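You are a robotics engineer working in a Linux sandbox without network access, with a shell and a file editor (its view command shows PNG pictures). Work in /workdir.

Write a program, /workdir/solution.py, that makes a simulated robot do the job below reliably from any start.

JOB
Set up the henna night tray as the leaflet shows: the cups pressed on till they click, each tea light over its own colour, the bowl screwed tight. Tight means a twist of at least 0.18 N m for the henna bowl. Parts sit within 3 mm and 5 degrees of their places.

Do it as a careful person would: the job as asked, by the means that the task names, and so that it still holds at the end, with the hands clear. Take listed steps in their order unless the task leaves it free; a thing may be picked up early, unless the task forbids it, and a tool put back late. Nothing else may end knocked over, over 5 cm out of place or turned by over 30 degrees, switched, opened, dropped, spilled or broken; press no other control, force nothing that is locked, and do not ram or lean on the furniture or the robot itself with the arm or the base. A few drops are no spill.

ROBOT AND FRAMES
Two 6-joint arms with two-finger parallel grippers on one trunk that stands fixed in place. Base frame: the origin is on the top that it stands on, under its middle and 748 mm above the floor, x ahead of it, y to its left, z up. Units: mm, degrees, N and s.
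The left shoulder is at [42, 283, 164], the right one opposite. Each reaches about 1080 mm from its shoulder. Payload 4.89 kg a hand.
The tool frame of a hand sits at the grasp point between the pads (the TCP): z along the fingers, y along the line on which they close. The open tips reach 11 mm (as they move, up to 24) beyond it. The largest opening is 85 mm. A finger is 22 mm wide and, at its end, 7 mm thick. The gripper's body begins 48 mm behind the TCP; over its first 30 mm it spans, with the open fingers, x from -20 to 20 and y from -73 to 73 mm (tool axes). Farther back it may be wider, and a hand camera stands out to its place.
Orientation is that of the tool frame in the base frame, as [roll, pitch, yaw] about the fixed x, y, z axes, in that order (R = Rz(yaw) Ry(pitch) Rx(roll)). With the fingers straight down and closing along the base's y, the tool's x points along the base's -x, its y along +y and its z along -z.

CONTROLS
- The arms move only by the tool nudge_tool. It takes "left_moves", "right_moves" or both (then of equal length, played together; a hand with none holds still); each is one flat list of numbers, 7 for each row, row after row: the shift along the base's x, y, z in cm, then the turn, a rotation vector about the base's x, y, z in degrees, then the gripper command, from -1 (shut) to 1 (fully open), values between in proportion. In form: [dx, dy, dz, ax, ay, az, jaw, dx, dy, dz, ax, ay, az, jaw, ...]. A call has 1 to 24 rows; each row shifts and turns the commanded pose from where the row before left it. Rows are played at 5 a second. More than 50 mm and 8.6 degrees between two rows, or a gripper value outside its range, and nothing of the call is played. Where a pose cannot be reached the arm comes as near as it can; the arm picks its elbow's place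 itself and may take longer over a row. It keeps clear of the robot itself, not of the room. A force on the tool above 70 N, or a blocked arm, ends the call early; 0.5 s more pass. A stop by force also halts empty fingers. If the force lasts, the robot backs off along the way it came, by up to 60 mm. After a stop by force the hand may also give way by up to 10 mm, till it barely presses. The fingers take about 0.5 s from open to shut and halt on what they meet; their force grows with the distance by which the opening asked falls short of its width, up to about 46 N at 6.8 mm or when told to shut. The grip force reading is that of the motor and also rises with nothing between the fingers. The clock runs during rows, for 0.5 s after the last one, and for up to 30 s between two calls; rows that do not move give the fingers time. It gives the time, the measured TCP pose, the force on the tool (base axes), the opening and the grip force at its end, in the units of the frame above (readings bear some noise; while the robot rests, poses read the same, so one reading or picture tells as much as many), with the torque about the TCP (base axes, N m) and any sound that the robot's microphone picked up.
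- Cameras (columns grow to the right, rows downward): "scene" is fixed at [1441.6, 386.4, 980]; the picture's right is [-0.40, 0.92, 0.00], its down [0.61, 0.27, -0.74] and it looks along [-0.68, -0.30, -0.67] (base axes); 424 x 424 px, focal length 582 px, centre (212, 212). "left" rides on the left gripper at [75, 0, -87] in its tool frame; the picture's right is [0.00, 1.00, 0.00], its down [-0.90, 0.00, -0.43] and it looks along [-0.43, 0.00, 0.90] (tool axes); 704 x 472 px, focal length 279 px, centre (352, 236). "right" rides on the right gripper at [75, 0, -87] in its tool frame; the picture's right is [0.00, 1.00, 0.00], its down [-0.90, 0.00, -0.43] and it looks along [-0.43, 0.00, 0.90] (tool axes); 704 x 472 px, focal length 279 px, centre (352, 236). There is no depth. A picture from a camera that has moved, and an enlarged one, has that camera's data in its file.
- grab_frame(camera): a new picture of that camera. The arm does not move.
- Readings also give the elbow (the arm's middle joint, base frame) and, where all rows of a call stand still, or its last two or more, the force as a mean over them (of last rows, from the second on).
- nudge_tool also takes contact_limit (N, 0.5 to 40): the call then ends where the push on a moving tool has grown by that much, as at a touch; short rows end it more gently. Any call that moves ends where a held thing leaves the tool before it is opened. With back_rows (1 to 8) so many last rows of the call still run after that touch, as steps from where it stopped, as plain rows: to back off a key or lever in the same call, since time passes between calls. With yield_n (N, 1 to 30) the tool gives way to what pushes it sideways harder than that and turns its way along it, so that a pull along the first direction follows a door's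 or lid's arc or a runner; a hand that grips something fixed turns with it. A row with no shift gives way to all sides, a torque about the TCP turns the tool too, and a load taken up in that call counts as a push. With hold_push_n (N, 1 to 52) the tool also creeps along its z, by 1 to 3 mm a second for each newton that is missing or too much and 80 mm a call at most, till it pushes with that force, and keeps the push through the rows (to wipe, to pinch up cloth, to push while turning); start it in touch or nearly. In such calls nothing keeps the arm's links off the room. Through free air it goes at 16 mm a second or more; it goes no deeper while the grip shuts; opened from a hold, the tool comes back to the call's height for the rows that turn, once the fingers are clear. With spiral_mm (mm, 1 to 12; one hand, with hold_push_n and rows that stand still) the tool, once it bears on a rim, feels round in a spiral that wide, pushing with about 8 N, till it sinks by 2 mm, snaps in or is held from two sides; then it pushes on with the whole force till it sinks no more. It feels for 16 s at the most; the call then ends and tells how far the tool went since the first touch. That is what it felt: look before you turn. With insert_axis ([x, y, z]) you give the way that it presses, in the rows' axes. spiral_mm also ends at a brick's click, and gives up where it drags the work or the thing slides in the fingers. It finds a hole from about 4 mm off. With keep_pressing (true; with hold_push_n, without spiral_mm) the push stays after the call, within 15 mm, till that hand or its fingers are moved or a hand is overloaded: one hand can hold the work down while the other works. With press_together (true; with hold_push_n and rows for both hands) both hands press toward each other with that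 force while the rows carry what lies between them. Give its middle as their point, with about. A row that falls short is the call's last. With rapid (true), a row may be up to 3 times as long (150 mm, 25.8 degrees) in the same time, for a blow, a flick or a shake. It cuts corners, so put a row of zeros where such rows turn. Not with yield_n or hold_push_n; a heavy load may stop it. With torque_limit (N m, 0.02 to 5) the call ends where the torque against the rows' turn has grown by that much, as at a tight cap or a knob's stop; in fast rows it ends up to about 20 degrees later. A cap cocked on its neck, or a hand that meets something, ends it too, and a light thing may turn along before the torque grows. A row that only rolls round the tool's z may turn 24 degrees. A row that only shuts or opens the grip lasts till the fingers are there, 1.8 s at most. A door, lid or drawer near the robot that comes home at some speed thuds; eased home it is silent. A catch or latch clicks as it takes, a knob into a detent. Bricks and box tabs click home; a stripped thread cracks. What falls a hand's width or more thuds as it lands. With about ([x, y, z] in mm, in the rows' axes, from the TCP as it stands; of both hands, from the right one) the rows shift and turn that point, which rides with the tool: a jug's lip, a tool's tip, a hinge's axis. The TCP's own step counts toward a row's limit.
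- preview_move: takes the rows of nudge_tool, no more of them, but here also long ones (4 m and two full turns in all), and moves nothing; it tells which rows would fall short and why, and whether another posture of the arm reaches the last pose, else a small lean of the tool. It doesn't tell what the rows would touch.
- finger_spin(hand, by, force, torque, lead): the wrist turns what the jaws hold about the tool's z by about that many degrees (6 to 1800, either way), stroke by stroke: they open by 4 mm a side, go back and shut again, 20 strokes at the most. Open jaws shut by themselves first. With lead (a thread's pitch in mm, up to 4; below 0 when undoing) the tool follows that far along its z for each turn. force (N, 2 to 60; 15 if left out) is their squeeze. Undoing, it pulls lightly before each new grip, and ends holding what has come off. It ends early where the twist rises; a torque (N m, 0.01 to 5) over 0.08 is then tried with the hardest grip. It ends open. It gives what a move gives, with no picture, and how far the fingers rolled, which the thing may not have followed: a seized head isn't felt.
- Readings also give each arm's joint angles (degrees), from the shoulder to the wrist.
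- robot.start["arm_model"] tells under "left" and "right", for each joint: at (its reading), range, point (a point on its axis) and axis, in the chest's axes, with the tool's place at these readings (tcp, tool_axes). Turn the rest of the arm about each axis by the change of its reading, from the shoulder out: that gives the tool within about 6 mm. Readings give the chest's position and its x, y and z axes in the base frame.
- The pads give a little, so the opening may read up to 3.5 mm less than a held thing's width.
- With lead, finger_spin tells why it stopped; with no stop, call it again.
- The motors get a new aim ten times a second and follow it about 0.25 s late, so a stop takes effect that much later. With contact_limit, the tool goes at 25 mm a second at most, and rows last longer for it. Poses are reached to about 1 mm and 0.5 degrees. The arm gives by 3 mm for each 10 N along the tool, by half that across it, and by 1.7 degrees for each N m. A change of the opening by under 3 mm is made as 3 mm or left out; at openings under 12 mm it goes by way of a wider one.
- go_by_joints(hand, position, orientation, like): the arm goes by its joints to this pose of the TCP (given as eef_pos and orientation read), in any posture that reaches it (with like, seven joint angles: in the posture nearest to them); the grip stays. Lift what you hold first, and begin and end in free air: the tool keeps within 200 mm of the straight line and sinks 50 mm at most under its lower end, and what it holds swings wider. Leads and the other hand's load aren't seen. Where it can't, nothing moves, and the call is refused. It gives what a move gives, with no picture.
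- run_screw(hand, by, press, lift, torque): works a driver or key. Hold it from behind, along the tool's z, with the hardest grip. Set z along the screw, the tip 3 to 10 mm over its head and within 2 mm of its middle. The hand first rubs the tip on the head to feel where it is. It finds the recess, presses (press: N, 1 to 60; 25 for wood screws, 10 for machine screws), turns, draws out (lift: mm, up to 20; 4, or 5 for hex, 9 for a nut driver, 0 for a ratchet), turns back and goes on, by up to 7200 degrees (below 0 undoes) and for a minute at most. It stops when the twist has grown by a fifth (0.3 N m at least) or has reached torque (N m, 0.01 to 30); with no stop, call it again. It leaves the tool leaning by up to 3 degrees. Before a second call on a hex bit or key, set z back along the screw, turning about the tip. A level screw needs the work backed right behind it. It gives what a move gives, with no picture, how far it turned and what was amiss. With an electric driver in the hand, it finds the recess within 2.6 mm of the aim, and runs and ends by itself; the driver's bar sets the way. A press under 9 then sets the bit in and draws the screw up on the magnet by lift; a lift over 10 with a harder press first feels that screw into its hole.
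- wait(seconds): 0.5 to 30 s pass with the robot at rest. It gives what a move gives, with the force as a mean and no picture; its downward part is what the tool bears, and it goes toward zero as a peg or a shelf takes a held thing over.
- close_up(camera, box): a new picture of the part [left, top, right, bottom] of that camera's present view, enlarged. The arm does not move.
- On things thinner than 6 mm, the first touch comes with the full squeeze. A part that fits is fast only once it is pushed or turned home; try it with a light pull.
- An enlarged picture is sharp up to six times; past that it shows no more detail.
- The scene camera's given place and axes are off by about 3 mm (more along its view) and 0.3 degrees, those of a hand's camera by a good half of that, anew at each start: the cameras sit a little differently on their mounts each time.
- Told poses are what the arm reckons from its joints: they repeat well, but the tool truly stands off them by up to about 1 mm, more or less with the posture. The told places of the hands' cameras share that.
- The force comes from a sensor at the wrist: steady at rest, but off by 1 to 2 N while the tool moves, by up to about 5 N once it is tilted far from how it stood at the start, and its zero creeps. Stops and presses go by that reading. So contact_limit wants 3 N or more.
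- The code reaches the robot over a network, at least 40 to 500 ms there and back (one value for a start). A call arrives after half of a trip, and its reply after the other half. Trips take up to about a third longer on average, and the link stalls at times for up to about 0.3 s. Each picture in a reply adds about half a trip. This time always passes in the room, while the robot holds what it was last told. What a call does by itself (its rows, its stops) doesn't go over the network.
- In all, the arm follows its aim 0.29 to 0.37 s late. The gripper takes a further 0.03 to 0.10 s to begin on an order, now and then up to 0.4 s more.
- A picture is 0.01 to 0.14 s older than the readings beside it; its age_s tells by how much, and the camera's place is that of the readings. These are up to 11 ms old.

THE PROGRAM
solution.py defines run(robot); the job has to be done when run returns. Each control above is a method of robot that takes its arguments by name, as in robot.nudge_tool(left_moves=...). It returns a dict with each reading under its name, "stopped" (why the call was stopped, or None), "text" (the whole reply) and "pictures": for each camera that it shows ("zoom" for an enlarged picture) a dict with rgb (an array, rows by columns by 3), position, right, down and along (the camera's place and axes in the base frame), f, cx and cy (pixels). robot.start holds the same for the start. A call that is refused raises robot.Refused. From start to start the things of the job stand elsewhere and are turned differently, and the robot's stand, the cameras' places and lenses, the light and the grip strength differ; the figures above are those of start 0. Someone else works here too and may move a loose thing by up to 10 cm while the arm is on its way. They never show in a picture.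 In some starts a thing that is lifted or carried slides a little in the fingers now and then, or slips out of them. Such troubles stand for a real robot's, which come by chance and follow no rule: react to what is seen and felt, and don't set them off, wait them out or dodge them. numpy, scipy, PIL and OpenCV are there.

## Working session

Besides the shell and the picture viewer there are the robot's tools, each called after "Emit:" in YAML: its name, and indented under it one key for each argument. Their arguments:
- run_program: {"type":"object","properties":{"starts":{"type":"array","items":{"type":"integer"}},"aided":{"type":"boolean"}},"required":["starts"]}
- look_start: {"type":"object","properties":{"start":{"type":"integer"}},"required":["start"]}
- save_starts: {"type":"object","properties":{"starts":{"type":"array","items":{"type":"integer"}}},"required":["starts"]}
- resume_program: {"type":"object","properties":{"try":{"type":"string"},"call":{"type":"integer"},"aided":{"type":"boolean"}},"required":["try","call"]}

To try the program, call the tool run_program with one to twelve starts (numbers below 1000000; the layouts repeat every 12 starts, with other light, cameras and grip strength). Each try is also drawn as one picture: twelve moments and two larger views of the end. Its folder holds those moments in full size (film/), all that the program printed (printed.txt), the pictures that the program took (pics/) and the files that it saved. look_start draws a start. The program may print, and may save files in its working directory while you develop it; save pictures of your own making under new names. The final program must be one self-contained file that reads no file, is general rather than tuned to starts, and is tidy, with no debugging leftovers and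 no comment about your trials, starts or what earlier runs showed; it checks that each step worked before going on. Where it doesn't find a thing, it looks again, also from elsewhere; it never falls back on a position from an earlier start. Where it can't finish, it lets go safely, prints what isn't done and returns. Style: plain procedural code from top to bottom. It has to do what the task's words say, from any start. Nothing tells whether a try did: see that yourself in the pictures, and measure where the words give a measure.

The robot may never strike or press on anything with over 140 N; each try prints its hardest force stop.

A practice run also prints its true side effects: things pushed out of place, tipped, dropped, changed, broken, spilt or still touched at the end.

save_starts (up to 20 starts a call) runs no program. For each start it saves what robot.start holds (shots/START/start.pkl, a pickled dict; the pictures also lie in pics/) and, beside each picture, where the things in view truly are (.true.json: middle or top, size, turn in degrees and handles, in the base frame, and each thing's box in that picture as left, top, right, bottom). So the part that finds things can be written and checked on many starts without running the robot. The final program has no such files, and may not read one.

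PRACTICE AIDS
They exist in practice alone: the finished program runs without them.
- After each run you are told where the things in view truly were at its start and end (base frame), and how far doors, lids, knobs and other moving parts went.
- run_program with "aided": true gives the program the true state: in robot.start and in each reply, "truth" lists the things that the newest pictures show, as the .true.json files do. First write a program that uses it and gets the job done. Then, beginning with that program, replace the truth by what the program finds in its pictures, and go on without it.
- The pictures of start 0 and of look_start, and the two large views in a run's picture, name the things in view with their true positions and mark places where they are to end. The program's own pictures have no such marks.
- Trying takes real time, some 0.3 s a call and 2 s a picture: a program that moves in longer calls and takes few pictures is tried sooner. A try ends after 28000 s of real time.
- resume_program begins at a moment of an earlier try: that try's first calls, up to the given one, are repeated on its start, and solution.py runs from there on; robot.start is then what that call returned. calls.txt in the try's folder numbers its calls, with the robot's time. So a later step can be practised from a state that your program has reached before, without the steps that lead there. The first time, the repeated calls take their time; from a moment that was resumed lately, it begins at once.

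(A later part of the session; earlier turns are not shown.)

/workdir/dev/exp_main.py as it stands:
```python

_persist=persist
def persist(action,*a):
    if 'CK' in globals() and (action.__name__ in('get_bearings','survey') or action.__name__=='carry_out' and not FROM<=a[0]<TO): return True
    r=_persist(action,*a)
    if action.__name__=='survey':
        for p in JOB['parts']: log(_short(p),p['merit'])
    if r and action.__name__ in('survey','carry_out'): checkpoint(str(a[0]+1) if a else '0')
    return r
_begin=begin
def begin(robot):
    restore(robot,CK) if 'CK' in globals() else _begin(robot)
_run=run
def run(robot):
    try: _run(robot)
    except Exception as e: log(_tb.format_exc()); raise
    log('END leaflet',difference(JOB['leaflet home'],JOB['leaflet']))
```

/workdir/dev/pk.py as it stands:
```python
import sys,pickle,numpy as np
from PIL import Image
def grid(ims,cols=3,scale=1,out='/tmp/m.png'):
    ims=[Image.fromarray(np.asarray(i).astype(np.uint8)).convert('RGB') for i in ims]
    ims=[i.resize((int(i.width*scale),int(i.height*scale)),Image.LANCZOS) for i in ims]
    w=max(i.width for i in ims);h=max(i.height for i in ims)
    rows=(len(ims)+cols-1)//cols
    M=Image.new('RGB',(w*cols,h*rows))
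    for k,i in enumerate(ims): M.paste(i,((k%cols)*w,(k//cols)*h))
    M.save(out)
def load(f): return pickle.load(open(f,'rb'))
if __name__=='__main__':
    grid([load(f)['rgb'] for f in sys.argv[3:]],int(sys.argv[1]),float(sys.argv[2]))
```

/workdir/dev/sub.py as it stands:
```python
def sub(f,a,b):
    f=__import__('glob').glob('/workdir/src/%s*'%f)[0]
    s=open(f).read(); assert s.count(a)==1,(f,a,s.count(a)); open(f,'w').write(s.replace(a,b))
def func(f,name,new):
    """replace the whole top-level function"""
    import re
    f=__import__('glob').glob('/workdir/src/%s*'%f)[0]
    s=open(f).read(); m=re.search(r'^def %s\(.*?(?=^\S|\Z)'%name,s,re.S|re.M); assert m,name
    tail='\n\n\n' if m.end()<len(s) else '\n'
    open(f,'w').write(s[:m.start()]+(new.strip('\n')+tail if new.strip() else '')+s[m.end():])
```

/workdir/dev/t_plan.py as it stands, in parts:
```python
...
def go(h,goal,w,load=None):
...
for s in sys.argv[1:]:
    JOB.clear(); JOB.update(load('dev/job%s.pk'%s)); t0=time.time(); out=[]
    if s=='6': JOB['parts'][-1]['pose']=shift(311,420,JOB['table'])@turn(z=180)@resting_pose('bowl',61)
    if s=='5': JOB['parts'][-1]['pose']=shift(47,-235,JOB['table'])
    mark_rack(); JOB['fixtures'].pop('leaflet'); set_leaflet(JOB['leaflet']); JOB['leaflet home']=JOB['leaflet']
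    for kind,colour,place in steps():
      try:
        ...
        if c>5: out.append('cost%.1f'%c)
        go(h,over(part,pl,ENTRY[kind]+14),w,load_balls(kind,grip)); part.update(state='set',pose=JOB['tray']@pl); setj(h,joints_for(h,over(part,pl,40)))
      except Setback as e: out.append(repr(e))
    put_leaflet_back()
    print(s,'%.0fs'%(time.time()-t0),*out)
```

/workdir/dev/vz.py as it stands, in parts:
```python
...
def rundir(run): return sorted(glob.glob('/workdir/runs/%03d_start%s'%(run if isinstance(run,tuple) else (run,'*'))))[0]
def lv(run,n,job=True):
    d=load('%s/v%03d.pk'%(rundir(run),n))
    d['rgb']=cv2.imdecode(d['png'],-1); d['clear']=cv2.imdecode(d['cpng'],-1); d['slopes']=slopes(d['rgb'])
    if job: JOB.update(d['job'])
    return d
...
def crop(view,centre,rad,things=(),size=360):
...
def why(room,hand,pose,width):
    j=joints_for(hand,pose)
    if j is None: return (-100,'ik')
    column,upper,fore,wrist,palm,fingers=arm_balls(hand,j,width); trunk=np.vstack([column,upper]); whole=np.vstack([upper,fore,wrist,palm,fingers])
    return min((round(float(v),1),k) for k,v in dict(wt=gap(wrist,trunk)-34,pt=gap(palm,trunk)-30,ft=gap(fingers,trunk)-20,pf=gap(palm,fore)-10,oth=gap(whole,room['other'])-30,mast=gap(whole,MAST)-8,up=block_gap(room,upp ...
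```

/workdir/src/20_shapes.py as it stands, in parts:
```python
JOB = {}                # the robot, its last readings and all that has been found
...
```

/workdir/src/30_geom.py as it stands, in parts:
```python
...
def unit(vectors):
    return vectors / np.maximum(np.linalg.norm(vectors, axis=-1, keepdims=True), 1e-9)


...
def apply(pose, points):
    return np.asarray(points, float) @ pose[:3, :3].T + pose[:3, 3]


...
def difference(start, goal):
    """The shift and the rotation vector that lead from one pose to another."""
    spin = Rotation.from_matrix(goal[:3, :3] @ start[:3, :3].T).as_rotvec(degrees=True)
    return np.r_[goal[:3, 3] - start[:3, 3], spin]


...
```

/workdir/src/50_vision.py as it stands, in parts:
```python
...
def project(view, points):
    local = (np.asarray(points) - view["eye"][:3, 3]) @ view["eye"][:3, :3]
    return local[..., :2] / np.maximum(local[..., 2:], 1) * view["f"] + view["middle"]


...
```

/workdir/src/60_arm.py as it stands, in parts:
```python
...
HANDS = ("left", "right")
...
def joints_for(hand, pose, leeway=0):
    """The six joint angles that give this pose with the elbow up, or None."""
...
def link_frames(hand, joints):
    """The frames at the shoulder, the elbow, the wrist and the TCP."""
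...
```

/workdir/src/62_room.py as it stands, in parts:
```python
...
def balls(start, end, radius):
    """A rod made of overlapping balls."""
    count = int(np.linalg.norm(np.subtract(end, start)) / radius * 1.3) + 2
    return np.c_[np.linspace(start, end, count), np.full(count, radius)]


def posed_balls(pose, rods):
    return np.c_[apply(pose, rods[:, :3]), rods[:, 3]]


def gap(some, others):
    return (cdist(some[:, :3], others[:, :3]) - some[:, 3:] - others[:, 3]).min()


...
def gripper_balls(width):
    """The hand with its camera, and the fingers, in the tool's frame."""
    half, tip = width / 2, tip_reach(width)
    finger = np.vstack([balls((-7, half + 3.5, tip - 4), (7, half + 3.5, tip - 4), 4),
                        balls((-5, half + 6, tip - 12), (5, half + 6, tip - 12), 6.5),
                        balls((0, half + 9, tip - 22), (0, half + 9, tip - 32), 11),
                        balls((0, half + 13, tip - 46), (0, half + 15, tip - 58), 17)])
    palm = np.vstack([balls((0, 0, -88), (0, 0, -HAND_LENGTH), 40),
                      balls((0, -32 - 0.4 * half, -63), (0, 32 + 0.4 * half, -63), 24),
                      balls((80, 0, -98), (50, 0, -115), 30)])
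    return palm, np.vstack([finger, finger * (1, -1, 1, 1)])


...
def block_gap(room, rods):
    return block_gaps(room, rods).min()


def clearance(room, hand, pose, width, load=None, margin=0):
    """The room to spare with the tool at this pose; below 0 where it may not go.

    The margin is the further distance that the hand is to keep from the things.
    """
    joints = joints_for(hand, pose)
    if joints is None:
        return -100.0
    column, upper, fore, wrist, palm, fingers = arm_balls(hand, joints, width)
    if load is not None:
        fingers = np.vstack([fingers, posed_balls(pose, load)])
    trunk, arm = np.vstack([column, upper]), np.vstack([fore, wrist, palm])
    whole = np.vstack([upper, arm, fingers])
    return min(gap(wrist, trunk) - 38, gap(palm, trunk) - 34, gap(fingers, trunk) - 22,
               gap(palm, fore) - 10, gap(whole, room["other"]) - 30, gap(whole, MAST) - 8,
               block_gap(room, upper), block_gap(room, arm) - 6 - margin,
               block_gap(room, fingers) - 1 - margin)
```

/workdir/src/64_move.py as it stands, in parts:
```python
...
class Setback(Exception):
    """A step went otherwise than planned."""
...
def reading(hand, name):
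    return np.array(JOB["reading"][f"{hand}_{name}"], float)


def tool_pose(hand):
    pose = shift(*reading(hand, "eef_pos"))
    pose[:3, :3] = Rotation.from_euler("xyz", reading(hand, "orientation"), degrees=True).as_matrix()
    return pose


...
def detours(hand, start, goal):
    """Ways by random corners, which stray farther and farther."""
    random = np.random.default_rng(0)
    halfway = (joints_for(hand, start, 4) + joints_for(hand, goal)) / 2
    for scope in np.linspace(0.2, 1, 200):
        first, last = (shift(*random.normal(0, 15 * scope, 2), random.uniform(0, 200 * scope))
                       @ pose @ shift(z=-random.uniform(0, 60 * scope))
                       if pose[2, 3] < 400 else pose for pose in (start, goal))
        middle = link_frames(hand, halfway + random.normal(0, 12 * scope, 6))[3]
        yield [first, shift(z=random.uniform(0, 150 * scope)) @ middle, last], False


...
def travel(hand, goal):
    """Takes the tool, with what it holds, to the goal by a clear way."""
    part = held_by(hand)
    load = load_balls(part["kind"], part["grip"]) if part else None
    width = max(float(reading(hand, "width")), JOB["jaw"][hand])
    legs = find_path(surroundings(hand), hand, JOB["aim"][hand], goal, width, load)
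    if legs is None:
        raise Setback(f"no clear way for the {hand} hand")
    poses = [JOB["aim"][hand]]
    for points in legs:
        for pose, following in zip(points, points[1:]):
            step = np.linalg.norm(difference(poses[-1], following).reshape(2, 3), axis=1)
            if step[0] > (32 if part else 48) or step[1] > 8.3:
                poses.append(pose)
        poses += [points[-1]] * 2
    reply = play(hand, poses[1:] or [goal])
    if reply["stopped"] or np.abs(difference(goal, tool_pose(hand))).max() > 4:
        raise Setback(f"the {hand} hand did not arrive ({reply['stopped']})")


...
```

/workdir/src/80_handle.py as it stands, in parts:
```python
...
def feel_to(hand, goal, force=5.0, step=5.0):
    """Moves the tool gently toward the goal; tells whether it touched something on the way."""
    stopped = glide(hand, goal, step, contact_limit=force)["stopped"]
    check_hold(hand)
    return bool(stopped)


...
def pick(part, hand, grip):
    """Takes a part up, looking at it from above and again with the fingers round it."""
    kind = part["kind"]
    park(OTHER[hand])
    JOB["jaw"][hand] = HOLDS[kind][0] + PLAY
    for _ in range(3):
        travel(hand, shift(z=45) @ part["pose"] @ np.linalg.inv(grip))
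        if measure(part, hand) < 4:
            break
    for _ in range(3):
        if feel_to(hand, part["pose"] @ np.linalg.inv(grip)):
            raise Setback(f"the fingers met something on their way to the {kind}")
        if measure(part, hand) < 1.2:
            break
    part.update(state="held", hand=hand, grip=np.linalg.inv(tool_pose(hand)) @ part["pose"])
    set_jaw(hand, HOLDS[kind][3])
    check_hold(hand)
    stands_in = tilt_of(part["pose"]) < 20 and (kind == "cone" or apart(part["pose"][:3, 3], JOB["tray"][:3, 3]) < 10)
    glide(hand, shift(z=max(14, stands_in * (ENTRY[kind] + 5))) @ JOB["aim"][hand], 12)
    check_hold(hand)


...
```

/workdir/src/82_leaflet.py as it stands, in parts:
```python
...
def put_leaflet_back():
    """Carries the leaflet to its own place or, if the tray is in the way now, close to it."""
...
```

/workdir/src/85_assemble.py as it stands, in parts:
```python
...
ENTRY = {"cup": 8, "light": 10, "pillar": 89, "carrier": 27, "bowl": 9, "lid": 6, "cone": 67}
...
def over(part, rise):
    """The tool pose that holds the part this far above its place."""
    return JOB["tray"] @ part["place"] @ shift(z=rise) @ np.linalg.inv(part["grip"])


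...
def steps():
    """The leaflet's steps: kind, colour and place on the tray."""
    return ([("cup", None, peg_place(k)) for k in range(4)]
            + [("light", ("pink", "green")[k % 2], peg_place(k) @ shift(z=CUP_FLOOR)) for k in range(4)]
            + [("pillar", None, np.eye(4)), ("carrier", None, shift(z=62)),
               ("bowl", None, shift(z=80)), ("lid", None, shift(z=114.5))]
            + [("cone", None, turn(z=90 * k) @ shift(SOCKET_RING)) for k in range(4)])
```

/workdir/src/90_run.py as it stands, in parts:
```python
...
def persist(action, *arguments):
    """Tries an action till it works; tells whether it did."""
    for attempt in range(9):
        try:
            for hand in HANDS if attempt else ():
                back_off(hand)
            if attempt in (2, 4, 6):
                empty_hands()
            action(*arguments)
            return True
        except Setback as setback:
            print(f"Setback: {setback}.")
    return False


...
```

```bash
cd /workdir && ls runs/021_start35/film; sed -n '43p;47p;51p;55p;59p;63p;67p;71p;75p' runs/021_start35/calls.txt | tr '\n' ' '; grep TOUCH runs/021_start35/log.txt | cut -c40-150; cat > /tmp/a.py <<'E'
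from vz import *
f=sorted(glob.glob(rundir((21,'35'))+'/film/*'))
ims=[cv2.imread(x) for x in f[6:12]]; print(ims[0].shape)
h,w=ims[0].shape[:2]
ims=[cv2.resize(i[int(h*.0):int(h*.7),int(w*.2):int(w*.2)+int(h*.7)],(420,420),interpolation=cv2.INTER_CUBIC) for i in ims]
cv2.imwrite('/tmp/m.png',np.vstack([np.hstack(ims[:3]),np.hstack(ims[3:])]))
E
./py /tmp/a.py
```

```text
00_0s.png
01_19s.png
02_31s.png
03_48s.png
04_61s.png
05_77s.png
06_91s.png
07_138s.png
08_154s.png
09_186s.png
10_207s.png
11_219s.png
43 141.3 s nudge_tool 47 149.6 s nudge_tool 51 157.6 s nudge_tool 55 165.8 s nudge_tool 59 174.3 s nudge_tool 63 182.6 s nudge_tool 67 191.0 s nudge_tool 71 199.3 s nudge_tool 75 207.5 s nudge_tool ntact_limit': 5.0} [403.1, -300.2, 47.7] [-177.5, -22.0, 43.7] F [0.8, -0.2, 0.2] Mz 0.06 w 66.4 0.1 ['stopped 
ontact_limit': 5.0} [403.3, -300.0, 47.7] [-178.7, -22.0, 44.1] F [1.6, 0.3, -0.1] Mz 0.07 w 66.4 0.1 ['stopped
ntact_limit': 5.0} [401.7, -299.8, 49.0] [-178.3, -22.4, 43.5] F [1.1, 0.0, -0.2] Mz 0.07 w 66.4 0.1 ['stopped 
ontact_limit': 5.0} [403.3, -300.8, 45.5] [-177.9, -22.2, 43.8] F [1.1, 0.0, 0.5] Mz 0.07 w 66.4 0.0 ['stopped 
ontact_limit': 5.0} [403.3, -299.3, 41.4] [-178.7, -21.8, 44.1] F [1.0, -0.1, 0.1] Mz 0.06 w 66.4 0.0 ['stopped
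ntact_limit': 5.0} [402.9, -299.9, 44.4] [-178.1, -22.6, 43.9] F [1.2, 0.3, 0.6] Mz 0.05 w 66.4 0.2 ['stopped i
ontact_limit': 5.0} [403.0, -299.5, 41.3] [-178.4, -21.9, 44.0] F [1.0, 0.4, 0.3] Mz 0.04 w 66.4 0.0 ['stopped 
ntact_limit': 5.0} [402.6, -300.2, 41.1] [-178.6, -22.0, 44.1] F [1.8, -0.3, 0.2] Mz 0.1 w 66.4 0.1 ['stopped i
ntact_limit': 5.0} [402.4, -300.8, 41.3] [-178.5, -22.4, 44.1] F [1.8, 0.2, 0.2] Mz 0.08 w 66.4 0.1 ['stopped i
(400, 640, 3)
```

View /tmp/m.png

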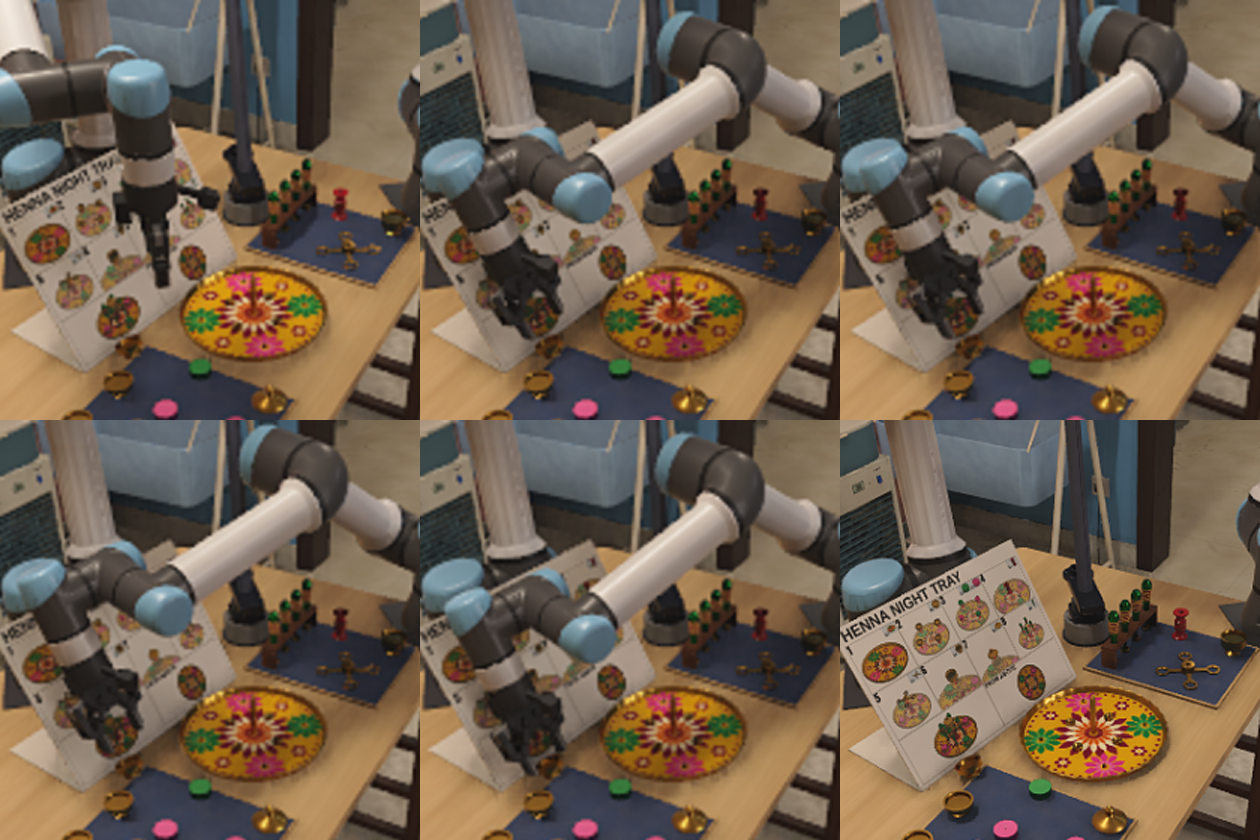

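```bash
cd /workdir && cat > /tmp/a.py <<'E'
from vz import *
import os
C=[]
for d in sorted(glob.glob('runs/02[01]*'))+glob.glob('runs/018*'):
    r=(int(d[5:8]),d.split('start')[1])
    for f in sorted(glob.glob(d+'/v*.pk'))[:130]:
        x=load(f)
        if x['camera']!='scene': continue
        JOB.update(x['job'])
        for h in HANDS:
            T=tool_pose(h); c=apply(T,(0,0,-110)); q=project(x,c); ray=c-x['eye'][:3,3]; s=x['f']/np.linalg.norm(ray)
            if (q>90*s).all() and (q<424-90*s).all(): C.append((s,unit(ray)@T[:3,:3],r,int(f[-6:-3]),h))
ims=[]
for key in (lambda c:c[0]*c[1][1]**3,lambda c:-c[0]*c[1][1]**3,lambda c:c[0]*c[1][0]**3):
    s,w,r,n,h=max(C,key=key); print(s,w); v=lv(r,n); T=tool_pose(h); c=apply(T,(0,0,-110)); v['clear'][:]=1
    im=crop(v,c,130,size=480); im=(255*(im/255.)**.5).astype(np.uint8); q=project(v,c); d=(c-v['eye'][:3,3])@v['eye'][:3,2]; k=240/(130*v['f']/d)
    for b in posed_balls(T,gripper_balls(round(float(reading(h,'width'))))[0]):
        cv2.circle(im,tuple(((project(v,b[:3])-q)*k+240).astype(int).tolist()),int(b[3]*240/130),(0,255,255),1)
    ims.append(im)
cv2.imwrite('/tmp/m.png',np.hstack(ims)[...,::-1])
E
./py /tmp/a.py
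```

```text
1.3681627267207652 [0.   0.47 0.88]
0.9345480123240805 [ 0.79 -0.09  0.6 ]
0.9345480123240805 [ 0.79 -0.09  0.6 ]
```

View /tmp/m.png

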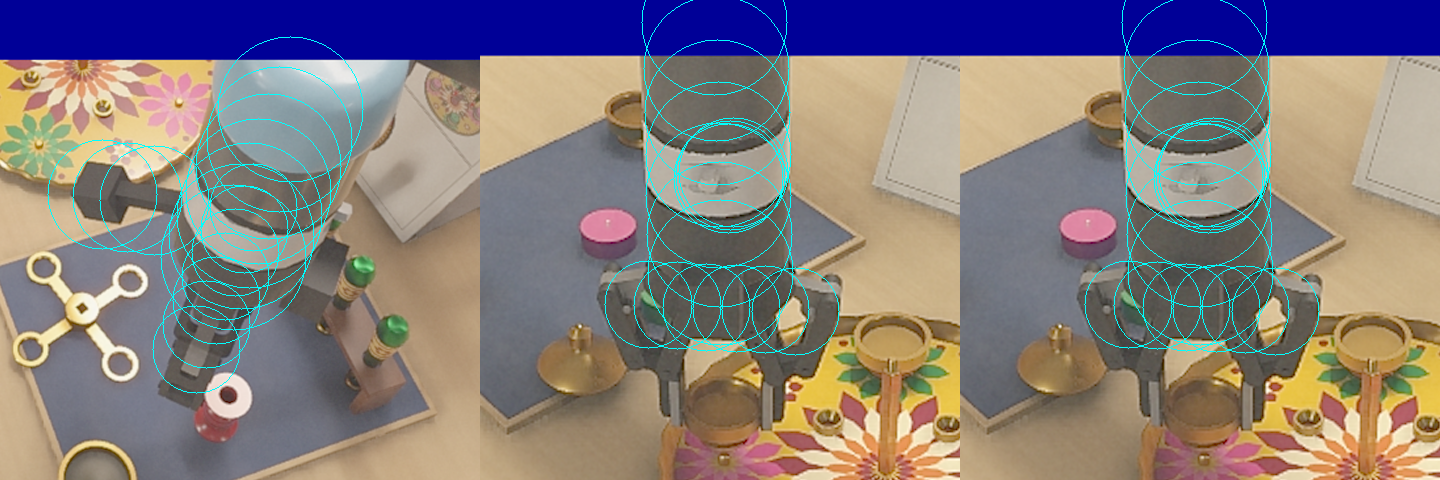

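```bash
cd /workdir && cat > /tmp/a.py <<'E'
from vz import *
import os
C=[]
for d in sorted(glob.glob('runs/0*')):
    r=(int(d[5:8]),d.split('start')[1])
    for f in sorted(glob.glob(d+'/v*.pk')):
        x=load(f)
        if x.get('camera')!='scene' or 'job' not in x: continue
        JOB.update(x['job'])
        for h in HANDS:
            T=tool_pose(h); c=apply(T,(0,0,-110)); q=project(x,c); ray=c-x['eye'][:3,3]; s=x['f']/np.linalg.norm(ray)
            if (q>50*s).all() and (q<424-50*s).all(): C.append((s,unit(ray)@T[:3,:3],r,int(f[-6:-3]),h))
ims=[]
for s,w,r,n,h in sorted(C,key=lambda c:-c[0]*abs(c[1][1])**6)[:30:8]:
    print(s,w); v=lv(r,n); T=tool_pose(h); c=apply(T,(0,0,-110)); v['clear'][:]=1
    im=crop(v,c,130,size=360); im=(255*(im/255.)**.6).astype(np.uint8); q=project(v,c); d=(c-v['eye'][:3,3])@v['eye'][:3,2]; k=180/(130*v['f']/d)
    for b in apply(T,[(x,0,z) for x in (-60,-40,0,40) for z in range(-200,1,25)]):
        cv2.circle(im,tuple(((project(v,b[:3])-q)*k+180).astype(int).tolist()),1,(0,255,255),1)
    ims.append(im)
cv2.imwrite('/tmp/m.png',np.hstack(ims)[...,::-1])
E
./py /tmp/a.py
```

```text
1.6806640898928278 [ 0.34 -0.54  0.77]
1.7214850637250991 [-0.14 -0.52  0.84]
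```

View /tmp/m.png

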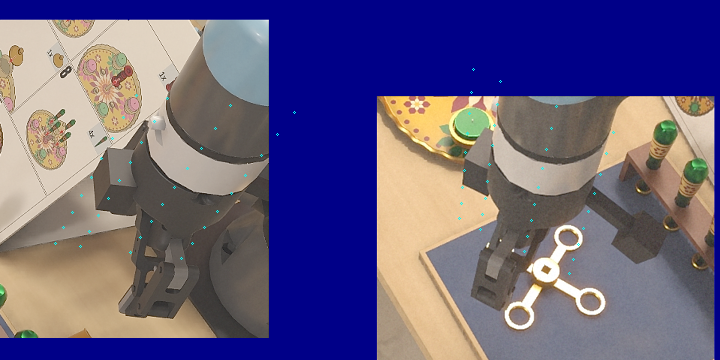

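```bash
cd /workdir && cat > /tmp/e.py <<'E'
from sub import *
sub('62','''                      balls((80, 0, -98), (50, 0, -115), 30)])''','''                      balls((80, 0, -98), (50, 0, -115), 30),
                      balls((-42, 0, -108), (-42, 0, -140), 26)])''')
sub('62','''"""The hand with its camera, and the fingers, in the tool's frame."""''','''"""The hand with its camera and its plug box, and the fingers, in the tool's frame."""''')
sub('62','gap(whole, room["other"]) - 30','gap(whole, room["other"]) - 54')
sub('62','''               block_gap(room, fingers) - 1 - margin)''','''               block_gap(room, fingers) - 1 - margin,
               *(np.linalg.norm(difference(pose, barred)) - 20 for barred in JOB["barred"][hand]))''')
sub('64','''        raise Setback(f"the {hand} hand did not arrive ({reply['stopped']})")''','''        if not reply["stopped"]:
            nearest = np.argmin([np.linalg.norm(difference(pose, tool_pose(hand))) for pose in poses])
            JOB["barred"][hand] += poses[nearest + 1:][:1]
        raise Setback(f"the {hand} hand did not arrive ({reply['stopped'] or 'out of reach'})")''')
sub('80','''        if feel_to(hand, part["pose"] @ np.linalg.inv(grip)):
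''','''        if feel_to(hand, part["pose"] @ np.linalg.inv(grip)):
            JOB["barred"][hand].append(part["pose"] @ np.linalg.inv(grip))
''')
sub('90','''    """Tries an action till it works; tells whether it did."""
    for attempt in range(9):
''','''    """Tries an action till it works; tells whether it did.

    Tool poses that could not be reached stay barred for the next few attempts.
    """
    for attempt in range(9):
        if attempt % 5 == 0:
            JOB["barred"] = {hand: [] for hand in HANDS}
''')
E
./py /tmp/e.py; echo "JOB['barred']={h:[] for h in HANDS}" >> dev/vz.py; cat par; ls dev/*.pk | tr '\n' ' '; python3 - <<'E'
import re
s=open('/workdir/dev/t_plan.py').read()
s=s.replace("JOB.clear(); JOB.update(load('dev/job%s.pk'%s));","JOB.clear(); JOB.update(load('dev/job%s.pk'%s)); JOB['barred']={h:[] for h in HANDS}; JOB['last seen']={};")
s=s.replace("""    if s=='6': JOB""","""    ck=[f for f in sorted(glob.glob('runs/0[2-9]*/ck_0.pk')+glob.glob('runs/018*/ck_0.pk')) if int(f.split('start')[1].split('/')[0])%12==int(s)%12]
    if s=='6': JOB""")
s=s.replace("""    for kind,colour,place in steps():""","""    if ck: JOB.update(load(ck[-1])[0]); JOB['last seen']={}; out.append('ck')
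    for kind,colour,place in steps():""")
s=s.replace("go(h,over(part,pl,ENTRY[kind]+14)","part['place']=pl; go(h,over(part,ENTRY[kind]+14)").replace("over(part,pl,40)","over(part,40)")
s=s.replace("    put_leaflet_back()\n","    try: put_leaflet_back()\n    except Setback as e: out.append(repr(e))\n")
open('/workdir/dev/t_plan.py','w').write(s)
E
./mk dev/hooks.py dev/exp_main.py; time ./plan
```

```text
#!/bin/bash
cd /workdir; (./py $1 0 1 14 4 5 6 > /tmp/a.txt 2>&1 &  ./py $1 7 8 21 10 11 15 > /tmp/b.txt 2>&1; wait); cat /tmp/a.txt /tmp/b.txt | cut -c1-400
dev/job0.pk dev/job1.pk dev/job10.pk dev/job11.pk dev/job14.pk dev/job15.pk dev/job21.pk dev/job4.pk dev/job5.pk dev/job6.pk dev/job7.pk dev/job8.pk 1982 solution.py
0 36s ll ll ll ll pi:r(12>[597. 287.]) rr bo:r(24>[694. 197.]) rl ll l co:r(12>None)
1 36s ck ll rl rr rr LEAF l [ 18.   0. -12.] ll LEAF l [ 30. -54. -21.] lr ll ll LEAF r [0. 0. 0.]
14 45s rl l LEAF r [30. 24.  3.] rr rr li:l(12>[ 717. -163.]) l pi:r(12>[117. 245.]) rr bo:r(24>[166. 266.]) rr rr rr LEAF r [0. 0. 0.]
4 83s ll cu:l(12>[  94. -244.]) ll ll l li:l(12>[ 225. -313.]) l LEAF l [12. -6.  6.] ll bo:r(84>[703. 185.]) bo:r(48>[695. 194.]) rl ll ll LEAF l [0. 0. 0.]
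5 24s ck ll l cu:l(60>[  53. -237.]) slow10 ll ll ll lr ll ll l
6 41s ck ll rr rr rr LEAF l [ 12. -12. -12.] ll LEAF l [-18.   0.   0.] bo:r(48>[470. 338.]) high199 rr rr r co:r(12>None) LEAF l [0. 0. 0.]
7 49s LEAF l [48. 12.  0.] rl l cu:l(24>[ 113. -236.]) ll ll li:l(24>[ 211. -325.]) l pi:r(12>[607. 278.]) rr bo:r(12>[668. 238.]) rl ll l co:l(12>None) LEAF l [0. 0. 0.]
8 35s ll cu:l(24>[  81. -243.]) ll ll l li:r(36>[ 206. -324.]) slow6 lr l LEAF l [ 18. -30.   0.] ll ll ll LEAF l [0. 0. 0.]
21 23s ck rl ll ll l li:l(36>[ 171. -281.]) ll l LEAF l [24.  0.  0.] ll ll ll LEAF l [0. 0. 0.]
10 34s ck ll LEAF l [-0.  0. 18.] rr rr rr ll lr ll ll LEAF l [0. 0. 0.]
11 99s ck LEAF r [ -6. -12.  -9.] l NOPATH(31) r cu:l(12>[ 641. -255.]) l cu:l(24>[ 526. -330.]) ll rr li:l(12>[ 706. -200.]) lr r bo:r(12>[150. 246.]) rr rr rl LEAF r [0. 0. 0.]
15 24s ck ll lr rl rr ll LEAF l [ 6. -6. -6.] lr rl ll LEAF r [0. 0. 0.]
real	4m26.253s
user	7m58.833s
sys	0m2.870s
```

```bash
cd /workdir && sed -i 's/oth=gap(whole,room\[.other.\])-30/oth=gap(whole,room["other"])-54/; s/wt=gap(wrist,trunk)-34,pt=gap(palm,trunk)-30,ft=gap(fingers,trunk)-20/wt=gap(wrist,trunk)-38,pt=gap(palm,trunk)-34,ft=gap(fingers,trunk)-22/; s/up=block_gap(room,upper)-6/up=block_gap(room,upper)/' dev/vz.py; DBG=1 ./py dev/t_plan.py 11 | cut -c1-260
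```

```text
left [-94.76 279.67 709.  ] tilt 180.0 az -97 yaw 82.1 [ 402.98 -300.5    78.61] tilt 158.1 az 55 yaw 60.0 [ 97.9 -10.   30.   20.   90.   -0. ] [ 60.74  56.25  45.47  91.75 109.55 -57.87]
729.002802378264 None
729.002802378264 None
729.002802378264 None
300 ((66.2, 'pf'), '[-94.76 279.67 694.4 ] tilt 180.0 az -98 yaw 82.1')
300 ((-46.6, 'oth'), '[ 188.79 -183.72  415.07] tilt 164.2 az 45 yaw 67.0')
300 ((31.4, 'palm'), '[ 402.98 -300.5    78.61] tilt 158.1 az 55 yaw 60.0')
11 98s ck LEAF r [ -6. -12.  -9.] cu:l NOPATH(31) cu:r cu:l(12>[ 641. -255.]) cu:l cu:l(24>[ 526. -330.]) cu:l li:l li:r li:r li:l(12>[ 706. -200.]) li:l pi:r ca:r bo:r(12>[150. 246.]) bo:r li:r co:r co:r co:r co:l LEAF r [0. 0. 0.]
```

```bash
cd /workdir && cat > /tmp/e.py <<'E'
from sub import *
sub('64','''    """Ways by random corners, which stray farther and farther."""
    random = np.random.default_rng(0)
    halfway = (joints_for(hand, start, 4) + joints_for(hand, goal)) / 2
''','''    """Ways by random corners, which stray farther and farther."""
    random = np.random.default_rng(0)
    joints, change = joints_for(hand, start, 4), joints_for(hand, goal) - joints_for(hand, start, 4)
''')
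sub('64','''        middle = link_frames(hand, halfway + random.normal(0, 12 * scope, 6))[3]
''','''        shares = 0.5 + random.uniform(-0.6, 0.6, 3).repeat((1, 4, 1))
        middle = link_frames(hand, joints + shares * change + random.normal(0, 12 * scope, 6))[3]
''')
E
./py /tmp/e.py; (./py dev/t_plan.py 11 & ./py dev/t_plan.py 5 8 6; wait) | sed -E 's/ (cu|li|pi|ca|bo|co):([lr])\b( |$)/ \2\3/g'; ./mk dev/hooks.py dev/exp_main.py
```

```text
11 94s ck LEAF r [ -6. -12.  -9.] l cu:r cu:l(12>[ 641. -255.]) l cu:l(24>[ 526. -330.]) l li:l r li:r li:l(12>[ 706. -200.]) l pi:r r bo:r(12>[150. 246.]) r li:r r co:r r co:l LEAF r [0. 0. 0.]
5 18s ck l cu:l l cu:l(60>[  53. -237.]) slow7 l li:l l li:l l pi:l l bo:r l co:l l co:l l
8 39s l cu:l cu:l(24>[  81. -243.]) l cu:l l li:l l li:r(36>[ 206. -324.]) slow8 l pi:r l LEAF l [ 18. -30.   0.] l li:l l co:l l co:l LEAF l [0. 0. 0.]
6 40s ck l cu:l r cu:r r li:r r li:r LEAF l [ 12. -12. -12.] l ca:l LEAF l [-18.   0.   0.] bo:r(48>[470. 338.]) high199 r li:r r co:r r co:r(12>None) LEAF l [0. 0. 0.]
1983 solution.py
```

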